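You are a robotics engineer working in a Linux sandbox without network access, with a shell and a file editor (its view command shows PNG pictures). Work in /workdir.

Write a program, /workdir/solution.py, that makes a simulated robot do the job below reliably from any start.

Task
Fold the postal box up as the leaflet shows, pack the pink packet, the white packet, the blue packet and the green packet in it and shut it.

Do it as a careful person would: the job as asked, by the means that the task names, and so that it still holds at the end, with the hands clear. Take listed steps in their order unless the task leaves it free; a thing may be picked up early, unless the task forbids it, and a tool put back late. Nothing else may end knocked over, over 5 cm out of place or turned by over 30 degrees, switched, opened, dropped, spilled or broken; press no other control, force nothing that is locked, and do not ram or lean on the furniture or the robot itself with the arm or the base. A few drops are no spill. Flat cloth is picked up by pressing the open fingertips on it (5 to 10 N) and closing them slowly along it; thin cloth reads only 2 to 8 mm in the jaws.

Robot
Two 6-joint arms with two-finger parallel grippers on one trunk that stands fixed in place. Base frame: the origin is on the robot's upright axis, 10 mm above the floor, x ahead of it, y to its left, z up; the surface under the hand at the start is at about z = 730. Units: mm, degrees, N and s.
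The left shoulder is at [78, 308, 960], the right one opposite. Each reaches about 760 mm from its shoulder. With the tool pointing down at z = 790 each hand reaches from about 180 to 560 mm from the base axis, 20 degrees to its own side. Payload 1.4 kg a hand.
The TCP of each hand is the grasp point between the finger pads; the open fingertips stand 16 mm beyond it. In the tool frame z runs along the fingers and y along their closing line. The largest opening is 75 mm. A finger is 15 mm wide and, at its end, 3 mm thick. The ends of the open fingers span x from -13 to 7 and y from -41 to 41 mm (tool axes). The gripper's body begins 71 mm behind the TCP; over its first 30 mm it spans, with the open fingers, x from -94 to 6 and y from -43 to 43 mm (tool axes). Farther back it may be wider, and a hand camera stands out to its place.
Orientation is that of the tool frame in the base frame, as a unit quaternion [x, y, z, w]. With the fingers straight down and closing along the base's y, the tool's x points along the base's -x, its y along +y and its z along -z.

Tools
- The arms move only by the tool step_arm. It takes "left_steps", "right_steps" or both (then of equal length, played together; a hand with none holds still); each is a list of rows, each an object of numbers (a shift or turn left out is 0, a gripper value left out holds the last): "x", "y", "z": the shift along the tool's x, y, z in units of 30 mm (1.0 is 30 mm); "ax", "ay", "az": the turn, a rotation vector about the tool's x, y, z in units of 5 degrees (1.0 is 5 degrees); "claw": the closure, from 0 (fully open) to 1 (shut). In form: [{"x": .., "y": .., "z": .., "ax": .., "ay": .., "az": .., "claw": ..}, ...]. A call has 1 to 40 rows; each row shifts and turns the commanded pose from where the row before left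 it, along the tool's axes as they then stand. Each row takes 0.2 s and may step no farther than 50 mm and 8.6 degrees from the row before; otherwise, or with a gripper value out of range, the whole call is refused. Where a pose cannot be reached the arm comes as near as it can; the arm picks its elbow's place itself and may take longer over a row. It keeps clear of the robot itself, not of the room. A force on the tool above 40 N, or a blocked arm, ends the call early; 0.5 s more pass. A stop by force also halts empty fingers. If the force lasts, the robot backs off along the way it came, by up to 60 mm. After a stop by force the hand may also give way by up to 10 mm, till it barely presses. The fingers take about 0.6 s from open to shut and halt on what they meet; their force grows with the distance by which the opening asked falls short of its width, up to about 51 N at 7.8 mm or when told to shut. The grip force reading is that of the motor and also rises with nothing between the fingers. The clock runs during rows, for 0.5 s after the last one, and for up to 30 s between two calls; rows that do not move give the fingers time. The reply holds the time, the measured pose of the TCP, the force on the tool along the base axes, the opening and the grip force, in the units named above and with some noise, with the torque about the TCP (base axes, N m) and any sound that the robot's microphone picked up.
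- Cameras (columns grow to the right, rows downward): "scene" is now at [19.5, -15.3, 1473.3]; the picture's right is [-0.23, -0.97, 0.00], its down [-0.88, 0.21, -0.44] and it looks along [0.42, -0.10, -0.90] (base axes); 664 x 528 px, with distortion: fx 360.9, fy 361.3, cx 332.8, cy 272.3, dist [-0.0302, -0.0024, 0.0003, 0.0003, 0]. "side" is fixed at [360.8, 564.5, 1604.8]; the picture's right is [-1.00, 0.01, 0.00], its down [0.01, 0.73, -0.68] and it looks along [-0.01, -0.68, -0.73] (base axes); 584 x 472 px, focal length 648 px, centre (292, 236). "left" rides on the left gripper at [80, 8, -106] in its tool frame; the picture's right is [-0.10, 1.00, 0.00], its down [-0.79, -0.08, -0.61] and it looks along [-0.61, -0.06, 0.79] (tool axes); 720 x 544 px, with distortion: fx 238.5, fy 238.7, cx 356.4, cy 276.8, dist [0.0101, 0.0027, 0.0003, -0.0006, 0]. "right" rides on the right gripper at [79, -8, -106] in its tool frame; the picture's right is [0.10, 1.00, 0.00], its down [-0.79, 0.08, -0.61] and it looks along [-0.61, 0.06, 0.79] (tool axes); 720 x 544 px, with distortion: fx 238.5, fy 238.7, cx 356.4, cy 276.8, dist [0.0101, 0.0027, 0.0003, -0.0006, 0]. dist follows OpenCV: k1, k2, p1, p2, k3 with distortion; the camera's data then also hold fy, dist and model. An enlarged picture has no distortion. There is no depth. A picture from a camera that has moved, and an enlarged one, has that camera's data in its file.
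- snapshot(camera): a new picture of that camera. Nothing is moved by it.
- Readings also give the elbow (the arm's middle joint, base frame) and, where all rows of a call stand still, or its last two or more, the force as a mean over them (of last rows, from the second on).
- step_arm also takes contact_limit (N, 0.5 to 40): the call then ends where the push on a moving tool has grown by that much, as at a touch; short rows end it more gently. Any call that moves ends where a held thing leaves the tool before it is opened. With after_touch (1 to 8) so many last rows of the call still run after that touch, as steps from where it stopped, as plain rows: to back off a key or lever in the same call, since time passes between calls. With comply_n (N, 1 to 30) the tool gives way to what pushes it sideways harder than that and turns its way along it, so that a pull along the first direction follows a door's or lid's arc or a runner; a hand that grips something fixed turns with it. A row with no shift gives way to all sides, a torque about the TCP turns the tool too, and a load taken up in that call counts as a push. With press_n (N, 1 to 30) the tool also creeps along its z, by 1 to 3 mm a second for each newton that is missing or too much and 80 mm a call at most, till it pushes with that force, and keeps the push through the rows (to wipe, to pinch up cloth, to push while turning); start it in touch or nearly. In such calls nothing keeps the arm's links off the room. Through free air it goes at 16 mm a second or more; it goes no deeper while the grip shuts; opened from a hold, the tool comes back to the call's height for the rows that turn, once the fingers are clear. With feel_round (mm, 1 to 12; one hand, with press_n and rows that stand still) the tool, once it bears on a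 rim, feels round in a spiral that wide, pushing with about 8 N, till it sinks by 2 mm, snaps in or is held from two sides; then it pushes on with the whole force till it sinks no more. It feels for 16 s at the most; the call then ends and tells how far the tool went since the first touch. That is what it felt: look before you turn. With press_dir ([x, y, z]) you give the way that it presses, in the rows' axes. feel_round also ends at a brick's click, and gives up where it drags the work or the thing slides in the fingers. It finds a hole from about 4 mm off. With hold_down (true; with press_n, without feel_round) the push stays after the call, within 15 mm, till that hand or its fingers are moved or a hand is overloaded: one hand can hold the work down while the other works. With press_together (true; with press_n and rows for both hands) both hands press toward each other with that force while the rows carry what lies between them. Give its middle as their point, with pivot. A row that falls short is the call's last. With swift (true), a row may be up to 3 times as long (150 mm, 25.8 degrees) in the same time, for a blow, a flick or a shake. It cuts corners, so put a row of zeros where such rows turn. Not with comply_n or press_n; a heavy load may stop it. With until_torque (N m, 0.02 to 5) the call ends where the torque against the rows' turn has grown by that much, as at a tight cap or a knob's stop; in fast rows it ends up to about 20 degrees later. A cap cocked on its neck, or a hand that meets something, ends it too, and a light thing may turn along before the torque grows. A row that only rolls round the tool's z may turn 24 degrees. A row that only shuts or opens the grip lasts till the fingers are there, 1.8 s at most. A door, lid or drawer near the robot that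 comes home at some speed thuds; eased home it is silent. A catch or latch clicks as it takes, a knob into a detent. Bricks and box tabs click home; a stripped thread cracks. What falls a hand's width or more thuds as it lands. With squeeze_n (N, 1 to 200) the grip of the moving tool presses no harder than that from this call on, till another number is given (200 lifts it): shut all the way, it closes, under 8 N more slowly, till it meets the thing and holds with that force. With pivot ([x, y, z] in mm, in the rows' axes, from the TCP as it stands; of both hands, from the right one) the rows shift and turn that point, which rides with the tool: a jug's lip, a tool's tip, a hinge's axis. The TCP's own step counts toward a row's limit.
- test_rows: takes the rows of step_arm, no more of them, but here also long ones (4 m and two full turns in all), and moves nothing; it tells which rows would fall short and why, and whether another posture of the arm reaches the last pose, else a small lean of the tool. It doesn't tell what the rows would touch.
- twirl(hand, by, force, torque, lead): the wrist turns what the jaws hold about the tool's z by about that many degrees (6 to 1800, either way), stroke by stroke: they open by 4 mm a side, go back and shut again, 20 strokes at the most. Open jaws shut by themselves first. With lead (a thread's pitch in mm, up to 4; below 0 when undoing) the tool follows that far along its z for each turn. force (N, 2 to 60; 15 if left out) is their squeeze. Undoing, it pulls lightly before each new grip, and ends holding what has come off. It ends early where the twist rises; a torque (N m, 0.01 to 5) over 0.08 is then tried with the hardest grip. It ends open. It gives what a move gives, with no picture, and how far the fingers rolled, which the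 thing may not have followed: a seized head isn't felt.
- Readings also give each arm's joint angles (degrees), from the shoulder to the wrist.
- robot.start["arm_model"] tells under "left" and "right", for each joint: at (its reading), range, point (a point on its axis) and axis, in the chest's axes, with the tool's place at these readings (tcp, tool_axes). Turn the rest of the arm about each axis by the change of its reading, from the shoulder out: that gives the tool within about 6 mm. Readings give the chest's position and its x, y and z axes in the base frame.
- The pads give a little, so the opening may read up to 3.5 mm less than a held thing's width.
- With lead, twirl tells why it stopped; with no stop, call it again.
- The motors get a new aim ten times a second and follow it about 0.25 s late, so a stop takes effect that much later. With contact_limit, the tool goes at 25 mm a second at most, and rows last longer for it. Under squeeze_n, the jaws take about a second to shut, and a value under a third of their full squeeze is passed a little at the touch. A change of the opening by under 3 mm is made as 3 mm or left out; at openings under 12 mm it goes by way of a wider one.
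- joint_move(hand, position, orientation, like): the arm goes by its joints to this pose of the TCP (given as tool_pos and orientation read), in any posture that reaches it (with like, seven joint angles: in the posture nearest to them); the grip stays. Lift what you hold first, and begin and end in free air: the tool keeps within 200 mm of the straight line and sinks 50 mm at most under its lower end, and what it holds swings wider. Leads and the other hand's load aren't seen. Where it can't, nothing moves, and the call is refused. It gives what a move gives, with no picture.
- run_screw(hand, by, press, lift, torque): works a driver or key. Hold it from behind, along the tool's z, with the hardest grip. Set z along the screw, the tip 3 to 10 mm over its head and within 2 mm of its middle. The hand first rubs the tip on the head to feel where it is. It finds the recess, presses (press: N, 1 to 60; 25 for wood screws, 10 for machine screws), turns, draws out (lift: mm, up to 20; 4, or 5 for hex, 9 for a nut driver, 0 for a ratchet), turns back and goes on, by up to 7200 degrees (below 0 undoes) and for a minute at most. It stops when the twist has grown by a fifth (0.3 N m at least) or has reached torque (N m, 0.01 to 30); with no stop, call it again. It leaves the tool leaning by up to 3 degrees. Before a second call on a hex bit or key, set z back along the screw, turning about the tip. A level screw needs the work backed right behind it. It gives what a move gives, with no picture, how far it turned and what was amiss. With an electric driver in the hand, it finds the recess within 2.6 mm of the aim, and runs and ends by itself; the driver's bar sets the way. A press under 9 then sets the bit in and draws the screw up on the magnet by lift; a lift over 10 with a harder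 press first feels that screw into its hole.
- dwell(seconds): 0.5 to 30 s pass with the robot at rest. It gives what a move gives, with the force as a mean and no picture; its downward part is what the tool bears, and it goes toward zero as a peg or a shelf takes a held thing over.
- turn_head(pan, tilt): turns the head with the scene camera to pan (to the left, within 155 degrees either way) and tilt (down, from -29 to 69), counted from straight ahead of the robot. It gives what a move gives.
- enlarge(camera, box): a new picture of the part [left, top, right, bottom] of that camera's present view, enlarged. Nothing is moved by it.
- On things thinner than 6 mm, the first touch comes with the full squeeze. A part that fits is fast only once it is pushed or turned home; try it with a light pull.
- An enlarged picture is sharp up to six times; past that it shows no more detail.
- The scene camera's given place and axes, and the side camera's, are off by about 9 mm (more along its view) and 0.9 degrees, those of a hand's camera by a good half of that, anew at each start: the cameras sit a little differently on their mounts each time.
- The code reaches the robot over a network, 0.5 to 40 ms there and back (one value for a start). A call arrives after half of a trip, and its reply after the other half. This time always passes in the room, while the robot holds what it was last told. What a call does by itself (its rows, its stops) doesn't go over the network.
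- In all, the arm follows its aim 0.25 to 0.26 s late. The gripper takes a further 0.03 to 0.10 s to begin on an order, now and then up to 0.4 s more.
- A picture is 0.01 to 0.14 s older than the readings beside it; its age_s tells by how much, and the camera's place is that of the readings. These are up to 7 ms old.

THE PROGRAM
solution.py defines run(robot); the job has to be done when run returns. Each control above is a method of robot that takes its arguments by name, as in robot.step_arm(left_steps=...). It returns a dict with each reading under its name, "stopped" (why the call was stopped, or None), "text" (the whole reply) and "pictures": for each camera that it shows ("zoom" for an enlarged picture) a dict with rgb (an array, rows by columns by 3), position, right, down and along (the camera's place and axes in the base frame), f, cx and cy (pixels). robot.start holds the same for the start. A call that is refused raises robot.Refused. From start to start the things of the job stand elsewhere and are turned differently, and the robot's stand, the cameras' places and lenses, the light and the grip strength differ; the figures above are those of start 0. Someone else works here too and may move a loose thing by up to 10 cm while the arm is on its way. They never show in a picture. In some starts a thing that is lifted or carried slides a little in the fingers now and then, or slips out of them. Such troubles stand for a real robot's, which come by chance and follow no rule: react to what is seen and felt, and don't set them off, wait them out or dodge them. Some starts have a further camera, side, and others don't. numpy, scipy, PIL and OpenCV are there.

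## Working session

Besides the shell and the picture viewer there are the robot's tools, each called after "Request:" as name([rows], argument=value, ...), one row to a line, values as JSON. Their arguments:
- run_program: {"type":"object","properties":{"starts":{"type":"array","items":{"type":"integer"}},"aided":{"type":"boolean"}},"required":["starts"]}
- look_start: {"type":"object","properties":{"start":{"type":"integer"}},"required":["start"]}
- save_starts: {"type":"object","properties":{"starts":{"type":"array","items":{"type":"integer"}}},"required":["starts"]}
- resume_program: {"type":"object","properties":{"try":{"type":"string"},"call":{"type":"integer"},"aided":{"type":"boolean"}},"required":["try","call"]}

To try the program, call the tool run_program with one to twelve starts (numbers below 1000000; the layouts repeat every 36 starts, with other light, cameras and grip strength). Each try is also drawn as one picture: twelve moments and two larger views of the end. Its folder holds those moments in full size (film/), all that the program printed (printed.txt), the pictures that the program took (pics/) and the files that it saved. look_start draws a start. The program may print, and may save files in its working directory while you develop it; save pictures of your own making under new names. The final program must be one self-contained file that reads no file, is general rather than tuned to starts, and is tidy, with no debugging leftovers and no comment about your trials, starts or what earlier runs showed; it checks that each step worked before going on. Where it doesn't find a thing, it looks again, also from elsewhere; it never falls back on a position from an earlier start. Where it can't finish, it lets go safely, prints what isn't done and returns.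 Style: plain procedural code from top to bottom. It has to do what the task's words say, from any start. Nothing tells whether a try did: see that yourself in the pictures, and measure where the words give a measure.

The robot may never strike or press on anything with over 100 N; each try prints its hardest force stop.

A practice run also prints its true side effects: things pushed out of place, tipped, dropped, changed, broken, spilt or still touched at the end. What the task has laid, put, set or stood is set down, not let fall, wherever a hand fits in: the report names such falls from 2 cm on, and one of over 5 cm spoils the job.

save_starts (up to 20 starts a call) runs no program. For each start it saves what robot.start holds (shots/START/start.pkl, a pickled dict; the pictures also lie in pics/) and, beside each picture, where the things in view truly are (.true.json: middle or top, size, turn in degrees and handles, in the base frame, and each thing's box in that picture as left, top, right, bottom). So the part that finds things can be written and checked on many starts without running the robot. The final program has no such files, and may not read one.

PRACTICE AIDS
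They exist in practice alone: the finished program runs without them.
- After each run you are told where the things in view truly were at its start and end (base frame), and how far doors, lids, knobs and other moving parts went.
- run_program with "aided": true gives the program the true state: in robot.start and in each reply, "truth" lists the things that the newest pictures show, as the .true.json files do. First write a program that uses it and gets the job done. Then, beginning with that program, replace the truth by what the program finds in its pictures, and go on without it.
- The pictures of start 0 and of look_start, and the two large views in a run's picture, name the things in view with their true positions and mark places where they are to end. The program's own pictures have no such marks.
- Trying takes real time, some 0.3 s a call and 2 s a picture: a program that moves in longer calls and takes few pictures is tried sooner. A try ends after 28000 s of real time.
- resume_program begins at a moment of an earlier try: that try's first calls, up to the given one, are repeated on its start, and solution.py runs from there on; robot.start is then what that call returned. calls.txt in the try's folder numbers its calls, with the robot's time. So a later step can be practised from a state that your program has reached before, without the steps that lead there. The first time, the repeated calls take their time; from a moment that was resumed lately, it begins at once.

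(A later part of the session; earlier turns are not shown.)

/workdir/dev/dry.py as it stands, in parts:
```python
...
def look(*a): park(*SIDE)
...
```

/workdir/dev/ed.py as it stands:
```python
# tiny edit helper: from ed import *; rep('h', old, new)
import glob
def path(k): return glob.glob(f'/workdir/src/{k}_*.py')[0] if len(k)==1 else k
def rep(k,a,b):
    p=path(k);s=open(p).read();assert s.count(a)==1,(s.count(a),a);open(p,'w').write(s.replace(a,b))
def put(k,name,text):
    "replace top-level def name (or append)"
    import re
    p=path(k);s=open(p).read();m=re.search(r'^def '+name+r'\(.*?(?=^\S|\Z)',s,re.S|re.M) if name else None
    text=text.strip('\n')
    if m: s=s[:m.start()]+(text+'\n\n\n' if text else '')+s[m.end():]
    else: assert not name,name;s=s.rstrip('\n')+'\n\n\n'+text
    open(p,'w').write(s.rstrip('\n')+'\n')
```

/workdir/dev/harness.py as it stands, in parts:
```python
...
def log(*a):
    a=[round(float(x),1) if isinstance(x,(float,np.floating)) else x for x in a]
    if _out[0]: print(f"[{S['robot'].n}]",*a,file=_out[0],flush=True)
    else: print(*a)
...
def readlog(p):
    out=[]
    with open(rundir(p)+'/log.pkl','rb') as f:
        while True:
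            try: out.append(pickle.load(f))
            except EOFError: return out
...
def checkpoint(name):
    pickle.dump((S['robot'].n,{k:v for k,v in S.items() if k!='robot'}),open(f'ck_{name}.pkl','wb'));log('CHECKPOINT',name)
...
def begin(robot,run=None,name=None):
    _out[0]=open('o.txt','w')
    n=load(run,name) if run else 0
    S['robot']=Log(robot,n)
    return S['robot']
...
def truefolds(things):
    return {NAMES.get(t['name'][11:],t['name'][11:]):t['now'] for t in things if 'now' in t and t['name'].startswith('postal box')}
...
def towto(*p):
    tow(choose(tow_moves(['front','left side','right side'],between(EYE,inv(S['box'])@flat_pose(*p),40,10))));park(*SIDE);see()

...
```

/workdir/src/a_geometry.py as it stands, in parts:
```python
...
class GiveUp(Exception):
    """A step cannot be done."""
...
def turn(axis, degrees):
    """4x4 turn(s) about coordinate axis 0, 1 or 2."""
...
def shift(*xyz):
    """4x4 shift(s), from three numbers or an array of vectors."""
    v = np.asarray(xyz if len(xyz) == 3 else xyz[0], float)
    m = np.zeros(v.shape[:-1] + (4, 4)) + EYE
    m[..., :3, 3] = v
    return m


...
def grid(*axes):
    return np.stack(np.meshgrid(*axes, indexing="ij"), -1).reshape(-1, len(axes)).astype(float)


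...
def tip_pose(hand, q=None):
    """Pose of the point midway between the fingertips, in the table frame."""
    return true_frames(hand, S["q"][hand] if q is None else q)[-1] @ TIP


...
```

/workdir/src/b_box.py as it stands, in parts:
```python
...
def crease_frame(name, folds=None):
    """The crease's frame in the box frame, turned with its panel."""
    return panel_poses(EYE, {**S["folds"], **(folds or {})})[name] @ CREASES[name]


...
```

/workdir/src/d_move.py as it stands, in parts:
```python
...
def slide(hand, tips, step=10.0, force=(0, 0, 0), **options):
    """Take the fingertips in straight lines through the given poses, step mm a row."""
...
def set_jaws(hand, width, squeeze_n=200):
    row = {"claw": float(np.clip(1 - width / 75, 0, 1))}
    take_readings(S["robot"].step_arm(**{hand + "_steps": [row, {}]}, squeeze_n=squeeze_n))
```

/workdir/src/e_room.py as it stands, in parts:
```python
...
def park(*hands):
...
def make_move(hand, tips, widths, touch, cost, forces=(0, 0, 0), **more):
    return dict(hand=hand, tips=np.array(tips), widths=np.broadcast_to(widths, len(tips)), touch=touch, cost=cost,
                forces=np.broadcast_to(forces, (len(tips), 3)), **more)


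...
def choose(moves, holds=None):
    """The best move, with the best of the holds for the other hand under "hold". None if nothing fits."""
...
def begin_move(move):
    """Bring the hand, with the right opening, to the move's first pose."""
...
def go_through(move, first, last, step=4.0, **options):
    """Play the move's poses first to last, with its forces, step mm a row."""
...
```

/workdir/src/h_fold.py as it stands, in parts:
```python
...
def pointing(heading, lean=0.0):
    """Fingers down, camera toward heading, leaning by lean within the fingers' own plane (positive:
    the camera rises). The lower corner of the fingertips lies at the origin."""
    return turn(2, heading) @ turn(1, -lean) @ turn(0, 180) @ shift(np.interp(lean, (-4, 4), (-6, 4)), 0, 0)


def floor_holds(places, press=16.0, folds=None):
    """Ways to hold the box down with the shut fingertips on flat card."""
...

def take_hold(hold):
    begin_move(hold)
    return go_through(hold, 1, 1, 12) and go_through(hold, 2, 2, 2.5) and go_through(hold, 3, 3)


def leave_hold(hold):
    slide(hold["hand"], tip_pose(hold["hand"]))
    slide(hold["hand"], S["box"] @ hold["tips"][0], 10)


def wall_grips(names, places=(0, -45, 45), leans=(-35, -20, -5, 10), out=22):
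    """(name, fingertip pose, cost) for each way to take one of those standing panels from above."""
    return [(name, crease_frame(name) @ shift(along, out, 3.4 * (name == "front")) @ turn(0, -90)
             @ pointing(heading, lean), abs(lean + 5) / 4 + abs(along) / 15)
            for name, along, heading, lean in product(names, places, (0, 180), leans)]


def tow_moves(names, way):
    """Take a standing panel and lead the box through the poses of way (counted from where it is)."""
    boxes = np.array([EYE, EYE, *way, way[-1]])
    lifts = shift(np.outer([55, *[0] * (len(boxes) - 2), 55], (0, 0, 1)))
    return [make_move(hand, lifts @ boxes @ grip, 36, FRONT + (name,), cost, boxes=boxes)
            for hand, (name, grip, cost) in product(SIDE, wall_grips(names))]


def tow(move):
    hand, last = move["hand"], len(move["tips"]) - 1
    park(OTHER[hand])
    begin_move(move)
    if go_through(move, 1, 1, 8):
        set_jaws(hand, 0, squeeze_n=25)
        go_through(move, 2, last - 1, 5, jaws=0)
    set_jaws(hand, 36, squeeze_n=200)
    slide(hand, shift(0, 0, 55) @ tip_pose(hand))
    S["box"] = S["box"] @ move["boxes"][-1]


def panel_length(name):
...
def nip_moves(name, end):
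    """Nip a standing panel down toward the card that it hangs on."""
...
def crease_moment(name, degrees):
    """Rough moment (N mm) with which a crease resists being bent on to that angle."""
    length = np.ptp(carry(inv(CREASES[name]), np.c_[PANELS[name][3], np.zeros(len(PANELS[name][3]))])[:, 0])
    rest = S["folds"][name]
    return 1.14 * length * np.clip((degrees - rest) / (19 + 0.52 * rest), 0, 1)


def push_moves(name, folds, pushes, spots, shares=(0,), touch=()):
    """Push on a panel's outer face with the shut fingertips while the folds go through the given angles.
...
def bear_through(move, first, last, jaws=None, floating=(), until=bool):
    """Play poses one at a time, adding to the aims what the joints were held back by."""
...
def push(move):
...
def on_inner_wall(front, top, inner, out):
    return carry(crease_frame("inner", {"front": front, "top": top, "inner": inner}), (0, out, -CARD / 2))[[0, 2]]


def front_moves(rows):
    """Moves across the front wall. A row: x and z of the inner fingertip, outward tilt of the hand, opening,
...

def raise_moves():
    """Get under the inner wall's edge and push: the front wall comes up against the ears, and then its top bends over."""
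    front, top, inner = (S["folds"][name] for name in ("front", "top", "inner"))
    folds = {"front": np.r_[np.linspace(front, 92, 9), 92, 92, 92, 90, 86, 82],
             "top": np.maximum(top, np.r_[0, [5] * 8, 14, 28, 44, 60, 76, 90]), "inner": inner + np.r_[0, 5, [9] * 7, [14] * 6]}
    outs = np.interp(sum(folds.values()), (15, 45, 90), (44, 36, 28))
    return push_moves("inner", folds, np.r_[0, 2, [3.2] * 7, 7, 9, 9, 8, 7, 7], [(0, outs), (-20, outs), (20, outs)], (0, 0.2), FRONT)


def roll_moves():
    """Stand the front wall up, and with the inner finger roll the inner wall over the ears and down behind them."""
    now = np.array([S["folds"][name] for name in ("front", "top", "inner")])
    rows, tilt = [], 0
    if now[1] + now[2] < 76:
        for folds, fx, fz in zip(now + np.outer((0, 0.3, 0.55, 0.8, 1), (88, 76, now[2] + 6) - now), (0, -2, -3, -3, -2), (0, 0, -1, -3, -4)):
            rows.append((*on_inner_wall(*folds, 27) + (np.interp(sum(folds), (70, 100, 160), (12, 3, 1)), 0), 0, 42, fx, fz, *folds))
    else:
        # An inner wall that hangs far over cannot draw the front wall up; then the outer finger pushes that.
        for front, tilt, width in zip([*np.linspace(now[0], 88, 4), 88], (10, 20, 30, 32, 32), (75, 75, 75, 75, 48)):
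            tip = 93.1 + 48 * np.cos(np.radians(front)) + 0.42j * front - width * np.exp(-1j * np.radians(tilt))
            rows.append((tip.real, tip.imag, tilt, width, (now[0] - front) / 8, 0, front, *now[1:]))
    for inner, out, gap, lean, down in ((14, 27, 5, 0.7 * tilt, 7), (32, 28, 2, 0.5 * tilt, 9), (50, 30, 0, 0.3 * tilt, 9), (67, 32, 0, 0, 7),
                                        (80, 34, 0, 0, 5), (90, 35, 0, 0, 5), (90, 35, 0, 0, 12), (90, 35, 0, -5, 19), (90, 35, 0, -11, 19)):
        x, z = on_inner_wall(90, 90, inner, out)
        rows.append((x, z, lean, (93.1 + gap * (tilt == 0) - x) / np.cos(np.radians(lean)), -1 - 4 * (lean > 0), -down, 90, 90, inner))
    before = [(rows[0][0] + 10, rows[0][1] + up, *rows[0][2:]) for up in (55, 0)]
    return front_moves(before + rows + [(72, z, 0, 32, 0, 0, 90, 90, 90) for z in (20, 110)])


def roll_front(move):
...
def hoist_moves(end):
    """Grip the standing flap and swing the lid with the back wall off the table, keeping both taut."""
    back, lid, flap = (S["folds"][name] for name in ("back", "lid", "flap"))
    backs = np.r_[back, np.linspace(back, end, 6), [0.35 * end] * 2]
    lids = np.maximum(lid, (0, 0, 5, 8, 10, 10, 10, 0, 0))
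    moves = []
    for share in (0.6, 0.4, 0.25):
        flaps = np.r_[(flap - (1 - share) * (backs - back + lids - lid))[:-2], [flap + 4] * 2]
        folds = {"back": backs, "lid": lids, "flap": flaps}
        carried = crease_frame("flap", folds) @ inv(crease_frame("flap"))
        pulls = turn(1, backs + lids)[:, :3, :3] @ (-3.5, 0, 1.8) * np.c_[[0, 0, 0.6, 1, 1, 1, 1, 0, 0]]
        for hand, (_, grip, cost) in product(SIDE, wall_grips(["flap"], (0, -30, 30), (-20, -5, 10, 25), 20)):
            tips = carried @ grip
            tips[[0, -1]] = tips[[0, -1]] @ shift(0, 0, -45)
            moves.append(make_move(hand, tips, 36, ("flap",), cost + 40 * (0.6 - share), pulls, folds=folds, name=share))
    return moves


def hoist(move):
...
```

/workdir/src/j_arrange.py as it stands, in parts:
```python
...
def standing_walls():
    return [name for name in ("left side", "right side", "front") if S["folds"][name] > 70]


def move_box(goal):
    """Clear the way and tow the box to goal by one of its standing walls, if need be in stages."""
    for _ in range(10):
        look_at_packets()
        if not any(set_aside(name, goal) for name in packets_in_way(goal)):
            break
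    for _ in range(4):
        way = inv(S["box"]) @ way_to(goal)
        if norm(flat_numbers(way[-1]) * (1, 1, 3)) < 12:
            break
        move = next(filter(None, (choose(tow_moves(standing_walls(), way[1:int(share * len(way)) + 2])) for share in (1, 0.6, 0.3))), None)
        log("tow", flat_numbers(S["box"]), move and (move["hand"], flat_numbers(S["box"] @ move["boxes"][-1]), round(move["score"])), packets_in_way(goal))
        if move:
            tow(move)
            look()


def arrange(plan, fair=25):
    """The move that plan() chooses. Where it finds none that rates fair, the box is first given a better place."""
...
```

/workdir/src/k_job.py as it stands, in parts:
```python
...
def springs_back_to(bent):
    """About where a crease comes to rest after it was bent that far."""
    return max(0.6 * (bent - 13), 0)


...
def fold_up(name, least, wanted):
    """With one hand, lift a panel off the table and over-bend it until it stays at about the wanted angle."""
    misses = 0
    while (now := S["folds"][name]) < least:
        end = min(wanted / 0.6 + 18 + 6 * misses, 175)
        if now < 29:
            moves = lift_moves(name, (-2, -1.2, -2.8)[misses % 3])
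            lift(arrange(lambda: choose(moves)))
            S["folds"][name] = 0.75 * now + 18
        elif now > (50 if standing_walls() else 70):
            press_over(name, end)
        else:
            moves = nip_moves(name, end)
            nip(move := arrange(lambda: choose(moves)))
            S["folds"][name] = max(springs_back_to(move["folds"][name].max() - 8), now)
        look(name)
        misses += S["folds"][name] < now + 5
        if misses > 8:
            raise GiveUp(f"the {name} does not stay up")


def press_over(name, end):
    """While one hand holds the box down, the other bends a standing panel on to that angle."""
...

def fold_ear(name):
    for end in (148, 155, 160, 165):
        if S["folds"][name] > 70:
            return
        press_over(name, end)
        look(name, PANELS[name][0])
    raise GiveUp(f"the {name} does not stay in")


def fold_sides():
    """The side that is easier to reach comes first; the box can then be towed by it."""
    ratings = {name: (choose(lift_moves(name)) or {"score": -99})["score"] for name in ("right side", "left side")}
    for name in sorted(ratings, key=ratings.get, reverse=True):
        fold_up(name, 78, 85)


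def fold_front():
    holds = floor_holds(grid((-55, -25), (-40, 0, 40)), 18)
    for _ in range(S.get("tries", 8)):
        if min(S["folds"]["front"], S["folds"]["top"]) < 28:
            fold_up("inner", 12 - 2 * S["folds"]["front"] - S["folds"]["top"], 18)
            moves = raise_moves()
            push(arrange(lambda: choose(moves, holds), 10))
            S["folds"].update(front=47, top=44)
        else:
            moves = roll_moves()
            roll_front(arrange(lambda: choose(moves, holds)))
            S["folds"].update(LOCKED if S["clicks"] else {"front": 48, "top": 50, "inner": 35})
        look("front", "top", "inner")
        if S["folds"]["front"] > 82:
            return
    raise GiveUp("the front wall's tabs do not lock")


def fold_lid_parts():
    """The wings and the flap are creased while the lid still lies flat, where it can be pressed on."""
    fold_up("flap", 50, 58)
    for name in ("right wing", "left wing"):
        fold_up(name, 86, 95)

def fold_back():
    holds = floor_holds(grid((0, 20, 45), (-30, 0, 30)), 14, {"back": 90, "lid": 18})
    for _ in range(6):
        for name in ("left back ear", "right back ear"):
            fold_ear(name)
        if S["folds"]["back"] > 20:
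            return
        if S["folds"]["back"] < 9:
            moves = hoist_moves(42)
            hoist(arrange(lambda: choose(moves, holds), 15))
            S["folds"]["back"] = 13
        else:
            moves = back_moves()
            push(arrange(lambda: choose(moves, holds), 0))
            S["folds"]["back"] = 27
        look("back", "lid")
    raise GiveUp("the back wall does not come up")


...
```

```bash
cd /workdir && cat > dev/t.py <<'E'
exec(open('/workdir/dev/harness.py').read())
import collections
mx=collections.defaultdict(list)
for d in sorted(glob.glob('/workdir/runs/*')):
    r,s=re.findall(r'(\d+)_start(\d+)',d)[0]
    try: L=readlog((int(r),int(s)))
    except Exception as e: continue
    m={};last={}
    for n,c,k,x in L:
        for a,b in truefolds(x.get('truth') or []).items(): m[a]=max(m.get(a,0),b);last[a]=b
    for a in m:
        if m[a]>122: mx[a.split()[-1]].append(f'{r}:{m[a]:.0f}>{last[a]:.0f}')
for a in mx: print(a,*mx[a])
E
python3 dev/t.py
```

```text
Traceback (most recent call last):
  File "/workdir/dev/t.py", line 9, in <module>
    for n,c,k,x in L:
        ^^^^^^^
ValueError: not enough values to unpack (expected 4, got 3)
```

```bash
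cd /workdir && sed -i 's/for n,c,k,x in L:/for *_,x in L:/' dev/t.py && python3 dev/t.py
```

```text
side 022:144>79 022:142>81 025:139>80 025:136>81 067:138>77 067:134>73 068:138>80 068:139>64
ear 023:160>84 023:156>83 023:158>81 024:159>88 036:160>91 036:160>91 045:162>85 053:161>85 056:164>87 058:163>86 061:164>88 068:155>82 068:154>81 068:154>81 068:161>85 069:124>82 073:143>82 073:143>82
inner 034:123>67
top 037:157>83
wing 043:162>82 044:162>88 049:168>89 053:168>91 056:168>89 058:169>89 061:169>89 061:170>90
flap 044:152>81 049:172>95 051:126>95
```

```bash
cd /workdir/dev && python3 - <<'E'
from ed import *
put('k','press_over','')
put('k','fold_ear','''def fold_ear(name):
    for end in (148, 152, 156, 160, 160):
        if S["folds"][name] > 69:
            return
        angles = np.linspace(S["folds"][name], end, 10)
        up = np.sign(crease_frame(name)[2, 0])
        moves = push_moves(name, {name: angles}, crease_moment(name, angles) / 36, [(2 * up, 36), (10 * up, 36)], (0, 0.5))
        holds = floor_holds(grid((-170, -50, 50, 120), (-40, 40)), 12)
        push(arrange(lambda: choose(moves, holds)))
        S["folds"][name] = springs_back_to(end - 5)
        look(name, PANELS[name][0])
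    raise GiveUp(f"the {name} does not stay in")


def square_sides():
    """A side that leans out holds its ears too high. A grip from above stands it up again."""
    for name in ("left side", "right side"):
        if S["folds"][name] < 78:
            tow(arrange(lambda: choose(tow_moves([name], [EYE])), 10))
            look(name)
''')
rep('k','''        elif now > (50 if standing_walls() else 70):
            press_over(name, end)
        else:
            moves = nip_moves(name, end)
''','''        else:
            moves = nip_moves(name, min(wanted / 0.6 + 18 + 6 * misses, 150 if "side" in name else 175))
''')
rep('k','''        end = min(wanted / 0.6 + 18 + 6 * misses, 175)
''','')
rep('j','> 70]','> 52]')
put('h','wall_grips','''def wall_grips(name, angle, places=(0, -45, 45), leans=(-35, -20, -5, 10), out=22):
    """Fingertip pose and cost of each way to hold a panel from above at that angle."""
    return [(crease_frame(name, {name: angle}) @ shift(along, out, 3.4 * (name == "front")) @ turn(0, -90)
             @ pointing(heading, lean), abs(lean + 5) / 4 + abs(along) / 15)
            for along, heading, lean in product(places, (0, 180), leans)]
''')
put('h','tow_moves','''def tow_moves(names, way):
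    """Take a standing wall, which brings it upright, and lead the box through the poses of way (counted from where it is)."""
    boxes = np.array([EYE, EYE, *way, way[-1]])
    lifts = shift(np.outer([55, *[0] * (len(boxes) - 2), 55], (0, 0, 1)))
    return [make_move(hand, lifts @ boxes @ grip, np.interp(S["folds"][name], (58, 85), (75, 36)), FRONT + tuple(names), cost,
                      boxes=boxes, name=name)
            for hand in SIDE for name in names for grip, cost in wall_grips(name, 91)]
''')
rep('h','wall_grips(["flap"], (0, -30, 30)','wall_grips("flap", flap, (0, -30, 30)')
rep('h','for hand, (_, grip, cost) in product(SIDE, wall_grips','for hand, (grip, cost) in product(SIDE, wall_grips')
rep('h','''    S["box"] = S["box"] @ move["boxes"][-1]
''','''    S["box"] = S["box"] @ move["boxes"][-1]
    S["folds"][move["name"]] = min(S["folds"][move["name"]] + 12, max(S["folds"][move["name"]], 80))
''')
rep('j','''            tow(move)
            look()''','''            tow(move)
            look(move["name"])''')
E
cd ..; cat > solution.py <<'E'
exec(open('/workdir/dev/harness.py').read())
def run(robot):
    robot=begin(robot,73,512)
    try:
        square_sides();checkpoint('squared')
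        S['tries']=2;S['trace']=1;S['watch']=('left side','right side','left front ear','right front ear')
        fold_front();checkpoint('front')
    except GiveUp as e: log('GIVEUP',e)
E
time python3 dev/dry.py 300
```

```text
 0 | box  None
[583] 15 front 90/nan top 90/nan inner 90/nan LS nan RS nan LFE nan RFE nan | err 0 0 0 | F -1 0 -19 w 2 0 | box  None
[584] 15 front 90/nan top 90/nan inner 90/nan LS nan RS nan LFE nan RFE nan | err 0 0 0 | F -1 0 -19 w 2 0 | box  None
[591] GIVEUP the front wall's tabs do not lock
 dry time 2.0
real	0m2.482s
user	0m2.303s
sys	0m0.384s
```

Request:
resume_program(try="073_start25", call=512, aided=true)

```text
start 25: the program ran to its end; ended at 1135 s after 82 calls; force stops 1, the hardest at 40 N; side effects: none; picture: runs/074_start25/film.png
truly, at the start (base frame, mm): postal box middle [399.0, -1.0, 736.0], turned 151.0 degrees; packet middle [579.0, 335.0, 748.0], turned -2.0 degrees; postal box inside top [398.0, -2.0, 738.0], turned 151.0 degrees; packet middle [517.0, 255.0, 744.0], turned 3.0 degrees; packet middle [587.0, 162.0, 745.0], turned -153.0 degrees; packet middle [694.0, 255.0, 749.0], turned -61.0 degrees; postal box back wall middle [344.0, -103.0, 736.0], turned to -0.0 degrees (shut 90.0, open 0.0); postal box right back ear middle [229.0, -40.0, 736.0], turned to 0.0 degrees (shut 90.0, open 0.0); postal box lid middle [291.0, -200.0, 736.0], turned to 0.0 degrees (shut 90.0, open 0.0); postal box right side middle [284.0, 61.0, 736.0], turned to 0.0 degrees (shut 90.0, open 0.0); postal box right lid wing middle [183.0, -145.0, 736.0], turned to 0.0 degrees (shut 90.0, open 0.0); postal box left back ear middle [459.0, -164.0, 736.0], turned to 0.0 degrees (shut 90.0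, open 0.0); postal box left side middle [514.0, -63.0, 736.0], turned to 0.0 degrees (shut 90.0, open 0.0); postal box right front ear middle [340.0, 165.0, 736.0], turned to -0.0 degrees (shut 90.0, open 0.0); postal box left lid wing middle [395.0, -260.0, 736.0], turned to 0.0 degrees (shut 90.0, open 0.0); postal box front wall middle [454.0, 101.0, 736.0], turned to -0.0 degrees (shut 90.0, open 0.0)
truly, at the end (base frame, mm): postal box middle [392.0, 5.0, 736.0], turned 167.0 degrees; packet middle [579.0, 335.0, 748.0], turned -2.0 degrees; postal box inside top [392.0, 3.0, 738.0], turned 167.0 degrees; packet middle [483.0, 356.0, 744.0], turned 10.0 degrees; packet middle [535.0, 438.0, 745.0], turned -161.0 degrees; packet middle [694.0, 255.0, 749.0], turned -61.0 degrees; plywood divider middle [93.0, -647.0, 793.0], turned -127.0 degrees; plywood divider middle [71.0, -677.0, 793.0], turned -127.0 degrees; postal box lid flap middle [319.0, -319.0, 736.0], turned to 0.1 degrees (shut 90.0, open 0.0); plywood divider middle [48.0, -708.0, 793.0], turned -127.0 degrees; plywood divider middle [25.0, -738.0, 793.0], turned -127.0 degrees; divider holder middle [48.0, -708.0, 747.0], turned -127.0 degrees; postal box lid middle [342.0, -216.0, 736.0], turned to -0.0 degrees (shut 90.0, open 0.0); postal box right lid wing middle [224.0, -192.0, 736.0], turned to 0.1 degrees (shut 90.0, open 0.0)
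truly, parts that move: postal box back wall turns from 90 (shut) to 0 (open) degrees: -0 at the start, -0.5 to -0 on the way, 0 at the end; postal box right back ear turns from 90 (shut) to 0 (open) degrees: 0 at the start, 0 to 86.1 on the way, 85.7 at the end; postal box lid turns from 90 (shut) to 0 (open) degrees: 0 at the start, 0 to 0.2 on the way, -0 at the end; postal box right side turns from 90 (shut) to 0 (open) degrees: 0 at the start, 0 to 90.8 on the way, 78.4 at the end; postal box right lid wing turns from 90 (shut) to 0 (open) degrees: 0 at the start, 0 to 0.1 on the way, 0.1 at the end; postal box left back ear turns from 90 (shut) to 0 (open) degrees: 0 at the start, 0 to 83 on the way, 82.5 at the end; postal box left side turns from 90 (shut) to 0 (open) degrees: 0 at the start, 0 to 90.1 on the way, 78.2 at the end; postal box right front ear turns from 90 (shut) to 0 (open) degrees: -0 at the start, -0 to 128.4 on the way, 81.7 at the end
```

```bash
cd /workdir && dev/o 125
```

```text
/workdir/runs/074_start25
[521] look [400.  46.  72.] err [ 0.1 -0.4 -0.9] 0.96 0.92 LS 81/81
[530] look [401.  48.  73.] err [-0.3 -0.7 -0.1] 0.94 0.98 RS 79/79
[530] CHECKPOINT squared
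[530] push left 28.2
[539] 2 front 0/0 top 0/-1 inner 16/16 LS 80 RS 79 LFE 81 RFE 81 | err 0 -0 -0 | F -0 -1 -1 w 0 38 | box 0 1 0 0
[540] 3 front 12/7 top 5/5 inner 21/27 LS 80 RS 79 LFE 81 RFE 81 | err 1 -0 2 | F -2 -0 -1 w 0 38 | box 0 1 0 0
[542] 4 front 23/13 top 5/10 inner 25/38 LS 80 RS 79 LFE 81 RFE 81 | err -1 0 1 | F -3 -0 -0 w 0 38 | box 0 1 0 0
[543] 5 front 34/20 top 5/12 inner 25/42 LS 80 RS 79 LFE 81 RFE 81 | err 1 0 -2 | F -4 -1 -1 w 0 38 | box 0 1 0 0
[544] 6 front 46/34 top 5/12 inner 25/42 LS 80 RS 79 LFE 81 RFE 81 | err 1 -0 1 | F -4 -1 -1 w 0 38 | box 0 1 0 0
[545] 7 front 58/50 top 5/12 inner 25/41 LS 80 RS 79 LFE 81 RFE 81 | err -4 -1 3 | F -3 -0 -2 w 0 38 | box 0 1 0 0
[546] 8 front 69/63 top 5/10 inner 25/38 LS 80 RS 78 LFE 83 RFE 82 | err -2 -1 1 | F -3 -0 -2 w 0 38 | box 0 1 0 0
[547] 9 front 80/79 top 5/8 inner 25/32 LS 79 RS 77 LFE 87 RFE 86 | err -2 0 -1 | F -2 -0 -3 w 0 38 | box 0 1 0 0
[548] 10 front 92/91 top 5/7 inner 25/30 LS 79 RS 77 LFE 92 RFE 92 | err 1 2 -3 | F -1 1 1 w 0 38 | box 0 1 0 0
[549] 11 front 92/94 top 14/10 inner 30/34 LS 78 RS 77 LFE 111 RFE 109 | err 0 2 -3 | F -4 0 -5 w 0 38 | box 0 1 0 0
[550] 12 front 92/96 top 28/15 inner 30/44 LS 77 RS 76 LFE 124 RFE 123 | err 1 3 -4 | F -4 -1 -10 w 0 38 | box 0 1 0 0
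[551] 13 front 92/97 top 44/29 inner 30/46 LS 75 RS 76 LFE 126 RFE 128 | err 2 2 -3 | F -2 -0 -7 w 0 38 | box 0 1 0 0
[553] 14 front 90/97 top 60/30 inner 30/46 LS 74 RS 75 LFE 124 RFE 128 | err 4 2 5 | F -1 -3 -12 w 0 38 | box 0 1 0 0
[554] 15 front 86/98 top 76/30 inner 30/46 LS 75 RS 74 LFE 126 RFE 128 | err 3 2 11 | F 0 -8 -20 w 0 38 | box 1 -0 0 0
[556] 16 front 82/98 top 90/32 inner 30/46 LS 76 RS 75 LFE 127 RFE 128 | err 0 3 12 | F 1 -12 -28 w 0 38 | box 1 -0 0 0
[557] STOPPED stopped in row 3 (left hand): the force on the tool passed its limit at 40 N 
[565] look [383.   9.  77.] err [-0.1 -0.6 -0.3] 0.93 0.86 front 56/56 top 15/15 inner 25/25
[565] push left 41.5
[572] 2 front 56/57 top 15/15 inner 25/25 LS 76 RS 76 LFE 82 RFE 82 | err 0 -2 -1 | F -1 -0 0 w 0 0 | box 0 1 0 0
[573] 3 front 60/67 top 15/16 inner 30/25 LS 76 RS 76 LFE 82 RFE 82 | err -4 4 -1 | F -1 -0 1 w 0 0 | box 0 1 0 0
[575] 4 front 65/71 top 15/16 inner 34/25 LS 76 RS 76 LFE 84 RFE 84 | err -3 -2 2 | F -1 -0 -1 w 0 0 | box 0 1 0 0
[576] 5 front 69/74 top 15/16 inner 34/25 LS 76 RS 76 LFE 85 RFE 85 | err -1 -0 -1 | F -1 0 -2 w 0 0 | box 0 1 0 0
[577] 6 front 74/77 top 15/16 inner 34/25 LS 76 RS 76 LFE 86 RFE 86 | err 1 0 0 | F -1 0 -1 w 0 0 | box 0 1 0 0
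[578] 7 front 78/80 top 15/18 inner 34/28 LS 76 RS 76 LFE 87 RFE 87 | err 1 0 -0 | F -2 0 -1 w 0 0 | box 0 1 0 0
[579] 8 front 83/85 top 15/18 inner 34/28 LS 76 RS 76 LFE 88 RFE 88 | err 0 -0 -1 | F -2 -0 -2 w 0 0 | box 0 1 0 0
[580] 9 front 87/88 top 15/18 inner 34/30 LS 76 RS 76 LFE 90 RFE 90 | err 2 -0 -0 | F -2 -0 -2 w 0 0 | box 0 1 0 0
[581] 10 front 92/91 top 15/19 inner 34/31 LS 76 RS 76 LFE 95 RFE 95 | err 3 0 -0 | F -3 0 -4 w 0 0 | box 0 1 0 0
[582] 11 front 92/94 top 15/26 inner 39/36 LS 77 RS 76 LFE 107 RFE 107 | err -3 0 -5 | F -3 0 -4 w 0 0 | box 0 1 0 0
[583] 12 front 92/94 top 28/30 inner 39/40 LS 76 RS 76 LFE 107 RFE 107 | err 1 0 -2 | F -2 0 -6 w 0 0 | box 0 1 0 0
[584] 13 front 92/94 top 44/30 inner 39/42 LS 76 RS 77 LFE 107 RFE 107 | err 5 0 4 | F -2 0 -9 w 0 0 | box 0 1 0 0
[586] 14 front 90/94 top 60/30 inner 39/45 LS 77 RS 77 LFE 108 RFE 108 | err 5 0 10 | F -3 -1 -11 w 0 0 | box 0 1 0 0
[587] 15 front 86/94 top 76/31 inner 39/46 LS 78 RS 78 LFE 108 RFE 108 | err 1 0 15 | F -3 -1 -14 w 0 0 | box 0 1 0 0
[588] 16 front 82/94 top 90/31 inner 39/49 LS 78 RS 78 LFE 109 RFE 109 | err -3 -0 19 | F -3 -2 -19 w 0 0 | box 0 1 0 0
[594] look [383.   9.  77.] err [-0.1 -0.7 -0.3] 0.96 0.86 front 56/56 top 15/15 inner 26/26
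[594] GIVEUP the front wall's tabs do not lock
```

```bash
cd /workdir && cat > dev/t.py <<'E'
exec(open('/workdir/dev/harness.py').read())
for r in (29,30,31,32,33,37):
    print(r,end=': ');last=None
    for n,c,k,x in readlog(r):
        f=truefolds(x.get('truth') or []);v=np.array([f.get(a,np.nan) for a in ('front','top','inner')])
        if np.isfinite(v).all() and (last is None or np.abs(v-last).max()>9): print(*v.round().astype(int),('e%d'%f.get('right front ear',0) if v[0]>85 else '')+('*' if 'click' in x['text'] else ''),end='|');last=v
    print()
E
python3 dev/t.py
```

```text
29: 0 9 2 |8 20 11 |11 30 16 |8 59 17 |21 67 14 |35 74 14 |47 90 14 |60 90 14 |73 87 8 |41 51 5 |
30: 0 9 2 |8 21 11 |9 36 17 |0 56 17 |0 96 13 |11 93 11 |2 74 8 |1 86 9 |8 116 12 |0 65 4 |
31: 0 9 2 |13 24 14 |23 25 14 |40 16 6 |66 11 4 |77 11 4 |90 11 4 e90|70 12 5 |81 16 8 |90 4 0 e89|72 11 4 |45 11 4 |
32: 0 9 2 |9 21 11 |9 37 17 |4 68 17 |6 83 15 |0 42 5 |2 75 12 |14 68 10 |24 61 8 |48 46 4 |69 32 0 |81 23 -2 |52 36 3 |40 36 3 |51 44 4 |61 53 6 |68 62 7 |85 67 9 e104|92 76 12 e117|91 86 13 e111|86 76 36 e95|52 50 20 |
33: 40 39 4 |51 46 5 |60 55 6 |71 70 10 |86 76 13 e112|90 73 30 e116|91 62 46 e115|91 5 122 e101|86 48 95 e89|51 32 63 |
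37: 0 9 2 |8 22 12 |10 37 16 |4 67 17 |4 92 15 |1 104 14 |0 126 14 |0 144 14 |0 157 13 |0 85 5 |13 78 3 |31 70 1 |55 53 -1 |76 36 -2 |42 54 0 |37 65 2 |62 65 2 |76 66 2 |92 66 4 e112|91 87 10 e113|51 83 5 |
```

```bash
cd /workdir/dev && python3 - <<'E'
from ed import *
put('h','raise_moves','''def raise_moves():
    """Get under the inner wall's edge and push until the front wall stands against the ears."""
    front, top, inner = (S["folds"][name] for name in ("front", "top", "inner"))
    folds = {"front": np.r_[front, np.linspace(front + 7, 95, 9)], "top": top + np.r_[0, 5, [10] * 8], "inner": inner + np.r_[0, 8, [16] * 8]}
    outs = np.interp(sum(folds.values()), (15, 45, 90), (44, 36, 28))
    return push_moves("inner", folds, np.r_[0, 2, [3.2] * 8], [(0, outs), (-20, outs), (20, outs)], (0, 0.2), FRONT)


def crease_moves():
    """Grip the inner wall and the strip on top as one, and bend the front wall away under them.
    The crease between strip and front wall would otherwise stay straight, and the tabs hang too high."""
    front, slant = S["folds"]["front"], sum(S["folds"][name] for name in ("front", "top", "inner"))
    fronts, slants = np.r_[front, np.linspace(front, 10, 6), 52, 52], np.r_[slant, np.linspace(slant, 120, 6), 118, 118]
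    folds = {"front": fronts, "top": slants - fronts, "inner": 0 * fronts}
    carried = crease_frame("top", folds) @ inv(crease_frame("top", {"top": slant - front}))
    forces = ((0, 0, -7) - 7 * crease_frame("front", folds)[:, :3, 2]) * np.c_[[0, 0, 0.8, 1, 1, 0.8, 0.6, 0, 0]]
    backs = shift(np.outer([-65, *[0] * 7, -65], (0, 0, 1)))
    return [make_move(hand, carried @ grip @ backs, 44, FRONT, cost, forces, folds=folds, squeeze=40)
            for hand, (grip, cost) in product(SIDE, wall_grips("top", slant - front, (0, -20, 20), (-25, -12, 0, 12), -1))]
''')
put('h','roll_moves','''def roll_moves():
    """The outer finger stands the front wall up, and the inner one rolls the inner wall over the ears and down behind them.
    Until it is past them the front wall keeps short of upright, as it would lever the ears into the box."""
    now = np.array([S["folds"][name] for name in ("front", "top", "inner")])
    rows = []
    for front, tilt, width in zip([*np.linspace(now[0], 85, 4), 85], (10, 20, 30, 32, 32), (75, 75, 75, 75, 50)):
        tip = 93.1 + 48 * np.cos(np.radians(front)) + 0.48j * front - width * np.exp(-1j * np.radians(tilt))
        rows.append((tip.real, tip.imag, tilt, width, (now[0] - front) / 10, 0, front, *now[1:]))
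    for front, inner, out, tilt, down in ((85, 8, 33, 24, 4), (85, 28, 31, 17, 7), (87, 48, 31, 9, 8), (90, 67, 32, 0, 7), (90, 80, 34, 0, 5),
                                          (90, 90, 35, 0, 5), (90, 90, 35, 0, 12), (90, 90, 35, -5, 19), (90, 90, 35, -11, 19)):
        x, z = on_inner_wall(front, 90, inner, out)
        corner = 93.1 + 48 * np.exp(1j * np.radians(front)) - x - 1j * z
        rows.append((x, z, tilt, (corner * np.exp(1j * np.radians(tilt))).real, -1 - 2 * (tilt > 0), -down, front, 90, inner))
    before = [(rows[0][0] + 10, rows[0][1] + up, *rows[0][2:]) for up in (75, 0)]
    return front_moves(before + rows + [(72, z, 0, 32, 0, 0, 90, 90, 90) for z in (20, 110)])
''')
put('h','hoist','''def lead_panel(move):
    """Grip a panel, lead it through the move's poses, and ease it back before letting go."""
    hand = move["hand"]
    log("lead", hand, move["score"])
    park(*SIDE)
    take_hold(move["hold"])
    begin_move(move)
    if go_through(move, 1, 1, 6) and bear_through(move, 1, 1):
        set_jaws(hand, 0, squeeze_n=move["squeeze"])
        bear_through(move, 2, 6, jaws=0)
        go_through(move, 7, 7, 8, jaws=0)
    set_jaws(hand, move["widths"][-1])
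    go_through(move, 8, 8, 8)
    leave_hold(move["hold"])
''')
rep('h','folds=folds, name=share))','folds=folds, squeeze=20))')
put('h','take_hold','''def take_hold(hold):
    if hold:
        begin_move(hold)
        for i, step in ((1, 12), (2, 2.5), (3, 4)):
            if not go_through(hold, i, i, step):
                break
''')
put('h','leave_hold','''def leave_hold(hold):
    if hold:
        slide(hold["hand"], tip_pose(hold["hand"]))
        slide(hold["hand"], S["box"] @ hold["tips"][0], 10)
''')
rep('k','hoist(arrange','lead_panel(arrange')
put('k','fold_front','''def fold_front():
    holds = floor_holds(grid((-55, -25), (-40, 0, 40)), 18)
    for _ in range(S.get("tries", 10)):
        square_sides()
        front, top, inner = (S["folds"][name] for name in ("front", "top", "inner"))
        if front < 30:
            fold_up("inner", 12 - 2 * front - top, 18)
            moves = raise_moves()
            push(arrange(lambda: choose(moves, holds), 10))
            S["folds"].update(front=56, top=max(top, 4), inner=max(inner, 24))
        elif top + inner < 55:
            moves = crease_moves()
            lead_panel(arrange(lambda: choose(moves)))
            S["folds"].update(front=48, top=55, inner=15)
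        else:
            moves = roll_moves()
            roll_front(arrange(lambda: choose(moves, holds), 15))
            S["folds"].update(LOCKED if S["clicks"] else {"front": 54, "top": 55, "inner": 35})
        look("front", "top", "inner")
        if S["folds"]["front"] > 82:
            return
    raise GiveUp("the front wall's tabs do not lock")
''')
rep('k','< 78:\n            tow','< 76:\n            tow')
E
cd ..; cat > solution.py <<'E'
exec(open('/workdir/dev/harness.py').read())
def run(robot):
    robot=begin(robot,74,'squared')
    try:
        S['tries']=1
        try: fold_front()
        except GiveUp: pass
        S['tries']=2;S['trace']=1;S['watch']=('left side','left front ear','right front ear')
        fold_front();checkpoint('front')
    except GiveUp as e: log('GIVEUP',e)
E
time python3 dev/dry.py 9000 | grep -v nan
```

```text
[530] push left 30.4
[555] lead left 54.8
[571] roll left 45.4
[603] GIVEUP the front wall's tabs do not lock
 dry time 2.0
real	0m2.725s
user	0m2.335s
sys	0m0.457s
```

Request:
resume_program(try="074_start25", call=530, aided=true)

```text
start 25: the program ran to its end; ended at 1149 s after 67 calls; force stops 0; side effects: none; picture: runs/075_start25/film.png
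truly, at the start (base frame, mm): postal box middle [399.0, -1.0, 736.0], turned 151.0 degrees; packet middle [579.0, 335.0, 748.0], turned -2.0 degrees; postal box inside top [398.0, -2.0, 738.0], turned 151.0 degrees; packet middle [517.0, 255.0, 744.0], turned 3.0 degrees; packet middle [587.0, 162.0, 745.0], turned -153.0 degrees; packet middle [694.0, 255.0, 749.0], turned -61.0 degrees; postal box back wall middle [344.0, -103.0, 736.0], turned to -0.0 degrees (shut 90.0, open 0.0); postal box right back ear middle [229.0, -40.0, 736.0], turned to 0.0 degrees (shut 90.0, open 0.0); postal box lid middle [291.0, -200.0, 736.0], turned to 0.0 degrees (shut 90.0, open 0.0); postal box right side middle [284.0, 61.0, 736.0], turned to 0.0 degrees (shut 90.0, open 0.0); postal box right lid wing middle [183.0, -145.0, 736.0], turned to 0.0 degrees (shut 90.0, open 0.0); postal box left back ear middle [459.0, -164.0, 736.0], turned to 0.0 degrees (shut 90.0, open 0.0); postal box left side middle [514.0, -63.0, 736.0], turned to 0.0 degrees (shut 90.0, open 0.0); postal box right front ear middle [340.0, 165.0, 736.0], turned to -0.0 degrees (shut 90.0, open 0.0); postal box left lid wing middle [395.0, -260.0, 736.0], turned to 0.0 degrees (shut 90.0, open 0.0); postal box front wall middle [454.0, 101.0, 736.0], turned to -0.0 degrees (shut 90.0, open 0.0)
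truly, at the end (base frame, mm): postal box middle [406.0, 33.0, 736.0], turned 163.0 degrees; packet middle [579.0, 335.0, 748.0], turned -2.0 degrees; postal box inside top [406.0, 31.0, 738.0], turned 163.0 degrees; packet middle [483.0, 356.0, 744.0], turned 10.0 degrees; packet middle [535.0, 438.0, 745.0], turned -161.0 degrees; packet middle [694.0, 255.0, 749.0], turned -61.0 degrees; plywood divider middle [93.0, -647.0, 793.0], turned -127.0 degrees; plywood divider middle [71.0, -677.0, 793.0], turned -127.0 degrees; postal box lid flap middle [309.0, -285.0, 736.0], turned to 0.1 degrees (shut 90.0, open 0.0); plywood divider middle [48.0, -708.0, 793.0], turned -127.0 degrees; plywood divider middle [25.0, -738.0, 793.0], turned -127.0 degrees; divider holder middle [48.0, -708.0, 747.0], turned -127.0 degrees
truly, parts that move: postal box back wall turns from 90 (shut) to 0 (open) degrees: -0 at the start, -0.5 to 0.1 on the way, 0 at the end; postal box right back ear turns from 90 (shut) to 0 (open) degrees: 0 at the start, 0 to 86 on the way, 85.7 at the end; postal box lid turns from 90 (shut) to 0 (open) degrees: 0 at the start, 0 to 0 on the way, -0 at the end; postal box right side turns from 90 (shut) to 0 (open) degrees: 0 at the start, 0 to 90.8 on the way, 78.8 at the end; postal box right lid wing turns from 90 (shut) to 0 (open) degrees: 0 at the start, 0 to 0 on the way, 0 at the end; postal box left back ear turns from 90 (shut) to 0 (open) degrees: 0 at the start, 0 to 82.9 on the way, 82.4 at the end; postal box left side turns from 90 (shut) to 0 (open) degrees: 0 at the start, 0 to 90.1 on the way, 80.5 at the end; postal box right front ear turns from 90 (shut) to 0 (open) degrees: -0 at the start, -0 to 122.4 on the way, 81.7 at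 the end
```

```bash
cd /workdir && dev/o 125 | sed 's/ | box.*//; s/front //; s/top //; s/inner //'
```

```text
/workdir/runs/075_start25
[530] push left 30.4
[556] look [401.  47.  73.] err [-0.5 -0.9 -0.1] 0.97 0.87 47/47 1/1 24/24
[556] lead left 54.8
[560] 1 47/47 25/1 0/24 LS 78 LFE 82 RFE 82 | err 1 -2 -3 | F 0 -0 1 w 44 0
[561] 1 47/47 25/1 0/24 LS 78 LFE 82 RFE 82 | err -1 2 -1 | F -0 0 1 w 44 0
[563] 2 40/47 42/29 0/9 LS 78 LFE 82 RFE 82 | err 1 1 3 | F 3 -1 -17 w 4 36
[564] 3 32/0 59/73 0/24 LS 78 LFE 82 RFE 82 | err 12 6 -20 | F 2 1 -8 w 3 34
[565] 4 25/7 76/73 0/23 LS 78 LFE 82 RFE 82 | err 3 6 -8 | F -1 1 0 w 3 33
[566] 5 17/10 93/79 0/23 LS 78 LFE 82 RFE 82 | err -7 4 -1 | F -1 -0 -2 w 3 33
[567] 6 10/6 110/91 0/23 LS 78 LFE 82 RFE 82 | err -11 3 3 | F -0 -1 -3 w 3 33
[568] 6 10/3 110/94 0/23 LS 78 LFE 82 RFE 82 | err -8 3 0 | F 3 -3 -6 w 3 33
[573] look [397.  37.  72.] err [-0.2 -0.7 -0.6] 0.97 0.86 28/28 49/49 18/18
[573] push left 48.0
[581] 2 28/27 49/49 18/18 LS 78 LFE 82 RFE 82 | err 0 -1 -2 | F -0 -0 0 w 0 40
[582] 3 34/42 54/56 26/21 LS 78 LFE 82 RFE 82 | err -3 0 -3 | F -1 0 1 w 0 39
[583] 4 42/51 59/62 34/22 LS 78 LFE 82 RFE 82 | err 0 0 -1 | F -2 0 -2 w 0 40
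[584] 5 50/56 59/66 34/24 LS 78 LFE 82 RFE 82 | err 2 1 -2 | F -1 0 -1 w 0 39
[585] 6 57/62 59/65 34/24 LS 78 LFE 82 RFE 82 | err 1 2 -1 | F -1 0 0 w 0 40
[586] 7 65/67 59/65 34/24 LS 78 LFE 86 RFE 87 | err 4 2 -1 | F -2 -0 -2 w 0 39
[587] 8 72/75 59/64 34/24 LS 78 LFE 97 RFE 98 | err 3 2 -0 | F -2 -1 -3 w 0 40
[588] 9 80/83 59/64 34/24 LS 80 LFE 107 RFE 109 | err 3 1 0 | F -4 -1 -4 w 0 39
[589] 10 87/92 59/63 34/24 LS 84 LFE 120 RFE 122 | err 1 1 -0 | F -3 -2 -4 w 0 40
[590] 11 95/93 59/63 34/24 LS 84 LFE 120 RFE 122 | err 7 0 4 | F -6 -4 -10 w 0 40
[591] 11 95/93 59/63 34/24 LS 84 LFE 120 RFE 122 | err 6 0 4 | F -8 -5 -14 w 0 40
[597] look [397.  36.  72.] err [-0.4 -1.1 -0.6] 0.95 0.77 49/49 49/49 21/21
[597] GIVEUP the wall's tabs do not lock
```

```bash
cd /workdir/dev && python3 - <<'E'
from ed import *
rep('h','np.r_[front, np.linspace(front, 10, 6), 52, 52], np.r_[slant, np.linspace(slant, 120, 6), 118, 118]','np.r_[front, np.linspace(front, 8, 6), 62, 62], np.r_[slant, np.linspace(slant, 124, 6), 124, 124]')
rep('h','''((0, 0, -7) - 7 * crease_frame("front", folds)[:, :3, 2]) * np.c_[[0, 0, 0.8, 1, 1, 0.8, 0.6, 0, 0]]''','''((0, 0, -3) - 4 * crease_frame("front", folds)[:, :3, 2]) * np.c_[[0, 0, 0.8, 1, 0.8, 0.6, 0.6, 0, 0]]''')
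rep('k','if front < 30:','if front < 30 and top + inner < 55:')
E
cd ..; cat > solution.py <<'E'
exec(open('/workdir/dev/harness.py').read())
def run(robot):
    robot=begin(robot,75,597)
    try:
        S['tries']=1;S['trace']=1;S['watch']=('left side','left front ear','right front ear')
        fold_front();checkpoint('front')
    except GiveUp as e: log('GIVEUP',e)
E
time python3 dev/dry.py 9000 | grep -v nan
```

```text
[597] roll left 45.3
[628] GIVEUP the front wall's tabs do not lock
 dry time 1.0
real	0m1.422s
user	0m1.283s
sys	0m0.313s
```

Request:
resume_program(try="075_start25", call=597, aided=true)

```text
start 25: the program ran to its end; ended at 1198 s after 26 calls; force stops 0; side effects: none; picture: runs/076_start25/film.png
truly, at the start (base frame, mm): postal box middle [399.0, -1.0, 736.0], turned 151.0 degrees; packet middle [579.0, 335.0, 748.0], turned -2.0 degrees; postal box inside top [398.0, -2.0, 738.0], turned 151.0 degrees; packet middle [517.0, 255.0, 744.0], turned 3.0 degrees; packet middle [587.0, 162.0, 745.0], turned -153.0 degrees; packet middle [694.0, 255.0, 749.0], turned -61.0 degrees; postal box back wall middle [344.0, -103.0, 736.0], turned to -0.0 degrees (shut 90.0, open 0.0); postal box right back ear middle [229.0, -40.0, 736.0], turned to 0.0 degrees (shut 90.0, open 0.0); postal box lid middle [291.0, -200.0, 736.0], turned to 0.0 degrees (shut 90.0, open 0.0); postal box right side middle [284.0, 61.0, 736.0], turned to 0.0 degrees (shut 90.0, open 0.0); postal box right lid wing middle [183.0, -145.0, 736.0], turned to 0.0 degrees (shut 90.0, open 0.0); postal box left back ear middle [459.0, -164.0, 736.0], turned to 0.0 degrees (shut 90.0, open 0.0); postal box left side middle [514.0, -63.0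, 736.0], turned to 0.0 degrees (shut 90.0, open 0.0); postal box right front ear middle [340.0, 165.0, 736.0], turned to -0.0 degrees (shut 90.0, open 0.0); postal box left lid wing middle [395.0, -260.0, 736.0], turned to 0.0 degrees (shut 90.0, open 0.0); postal box front wall middle [454.0, 101.0, 736.0], turned to -0.0 degrees (shut 90.0, open 0.0)
truly, at the end (base frame, mm): postal box middle [407.0, 33.0, 736.0], turned 163.0 degrees; packet middle [579.0, 335.0, 748.0], turned -2.0 degrees; postal box inside top [406.0, 31.0, 738.0], turned 163.0 degrees; packet middle [483.0, 356.0, 744.0], turned 10.0 degrees; packet middle [535.0, 438.0, 745.0], turned -161.0 degrees; packet middle [694.0, 255.0, 749.0], turned -61.0 degrees; plywood divider middle [93.0, -647.0, 793.0], turned -127.0 degrees; plywood divider middle [71.0, -677.0, 793.0], turned -127.0 degrees; postal box lid flap middle [310.0, -285.0, 736.0], turned to 0.1 degrees (shut 90.0, open 0.0); plywood divider middle [48.0, -708.0, 793.0], turned -127.0 degrees; plywood divider middle [25.0, -738.0, 793.0], turned -127.0 degrees; divider holder middle [48.0, -708.0, 747.0], turned -127.0 degrees
truly, parts that move: postal box back wall turns from 90 (shut) to 0 (open) degrees: -0 at the start, -0.5 to 0.8 on the way, 0 at the end; postal box right back ear turns from 90 (shut) to 0 (open) degrees: 0 at the start, 0 to 85.8 on the way, 85.7 at the end; postal box lid turns from 90 (shut) to 0 (open) degrees: 0 at the start, 0 to 0 on the way, -0 at the end; postal box right side turns from 90 (shut) to 0 (open) degrees: 0 at the start, 0 to 85.3 on the way, 78.8 at the end; postal box right lid wing turns from 90 (shut) to 0 (open) degrees: 0 at the start, 0 to 0 on the way, 0 at the end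; postal box left back ear turns from 90 (shut) to 0 (open) degrees: 0 at the start, 0 to 82.6 on the way, 82.4 at the end; postal box left side turns from 90 (shut) to 0 (open) degrees: 0 at the start, 0 to 85.1 on the way, 80.5 at the end; postal box right front ear turns from 90 (shut) to 0 (open) degrees: -0 at the start, -0 to 122.4 on the way, 81.7 at the end
```

```bash
cd /workdir && dev/o 125 | sed 's/ | box.*//; s/front //; s/top //; s/inner //'
```

```text
/workdir/runs/076_start25
[597] roll left 45.3
[605] 2 49/49 49/49 21/21 LS 80 LFE 82 RFE 82 | err -0 -0 -3 | F -0 -0 1 w 75 0
[606] 3 61/58 49/49 21/21 LS 80 LFE 82 RFE 82 | err -2 2 -3 | F -0 -0 3 w 75 0
[607] 4 73/68 49/49 21/21 LS 79 LFE 84 RFE 84 | err -0 -1 0 | F -1 -0 2 w 75 1
[609] 5 85/80 49/48 21/21 LS 79 LFE 87 RFE 88 | err 2 0 -3 | F -4 -1 2 w 75 1
[610] 6 85/66 49/54 21/39 LS 79 LFE 84 RFE 83 | err 9 0 -1 | F -4 -1 3 w 53 27
[611] 7 85/70 90/-1 8/102 LS 79 LFE 86 RFE 87 | err 10 -0 7 | F -7 -1 -6 w 46 50
[612] 8 85/75 90/-3 28/104 LS 79 LFE 93 RFE 94 | err 3 -0 13 | F -8 -1 -15 w 46 48
[613] 9 87/82 90/-4 48/106 LS 82 LFE 102 RFE 103 | err -4 -0 18 | F -8 -1 -21 w 46 47
[615] 10 90/89 90/-4 67/106 LS 85 LFE 111 RFE 113 | err -13 -0 20 | F -3 -2 -26 w 46 46
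[623] look [397.  36.  73.] err [-0.5 -0.7 -0.5] 0.96 0.79 49/49 16/16 61/61
[623] GIVEUP the wall's tabs do not lock
```

```bash
cd /workdir/dev && python3 - <<'E'
from ed import *
put('h','roll_moves','''def roll_moves():
    """The outer finger stands the front wall up, and the inner one rolls the inner wall over the ears and down behind them.
    Until it is past them the front wall keeps short of upright, as it would lever the ears into the box."""
    now = np.array([S["folds"][name] for name in ("front", "top", "inner")])
    rows = []
    for front, top, inner, out, tilt, inward, down in (
            (85, 43, 20, 32, 47, 3.5, 0), (85, 48, 21, 32, 42, 3.5, 0), (85, 60, 24, 32, 30, 2.5, 2.5), (85, 76, 28, 32, 14, 1, 4.5),
            (86, 90, 33, 32, 3, 1, 6), (88, 90, 52, 32, 0, 1, 7), (90, 90, 68, 32, 0, 1, 7), (90, 90, 80, 34, 0, 1, 5),
            (90, 90, 90, 35, 0, 1, 5), (90, 90, 90, 35, 0, 1, 12), (90, 90, 90, 35, -5, 1, 19), (90, 90, 90, 35, -11, 1, 19)):
        x, z = on_inner_wall(front, top, inner, out)
        tip = (x - 91.6 + 1j * (z - 1.5)) * np.exp(-1j * np.radians(front)) + 1.5j
        slope = np.radians(front + tilt)
        width = -tip.imag / np.sin(slope) if front + tilt > 90 else ((48 - tip) * np.exp(1j * slope)).real
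        rows.append((x, z, tilt, width, -inward, -down, front, top, inner))
    start, end = on_inner_wall(*now, 30) + (12, 0), np.array(rows[0][:2])
    before = [(*start + (end - start) * (share, np.sin(share * np.pi / 2)) + (up / 2, up), *rows[0][2:4], -3 * share, 0,
               now[0] + share * (85 - now[0]), *now[1:]) for share, up in ((0, 40), (0, 0), (0.3, 0), (0.55, 0), (0.8, 0))]
    return front_moves(before + rows + [(72, z, 0, 32, 0, 0, 90, 90, 90) for z in (20, 110)])
''')
E
cd ..; time python3 dev/dry.py 9000 | grep -v nan
```

```text
[597] roll left 45.5
[628] GIVEUP the front wall's tabs do not lock
 dry time 0.8
real	0m1.369s
user	0m1.247s
sys	0m0.289s
```

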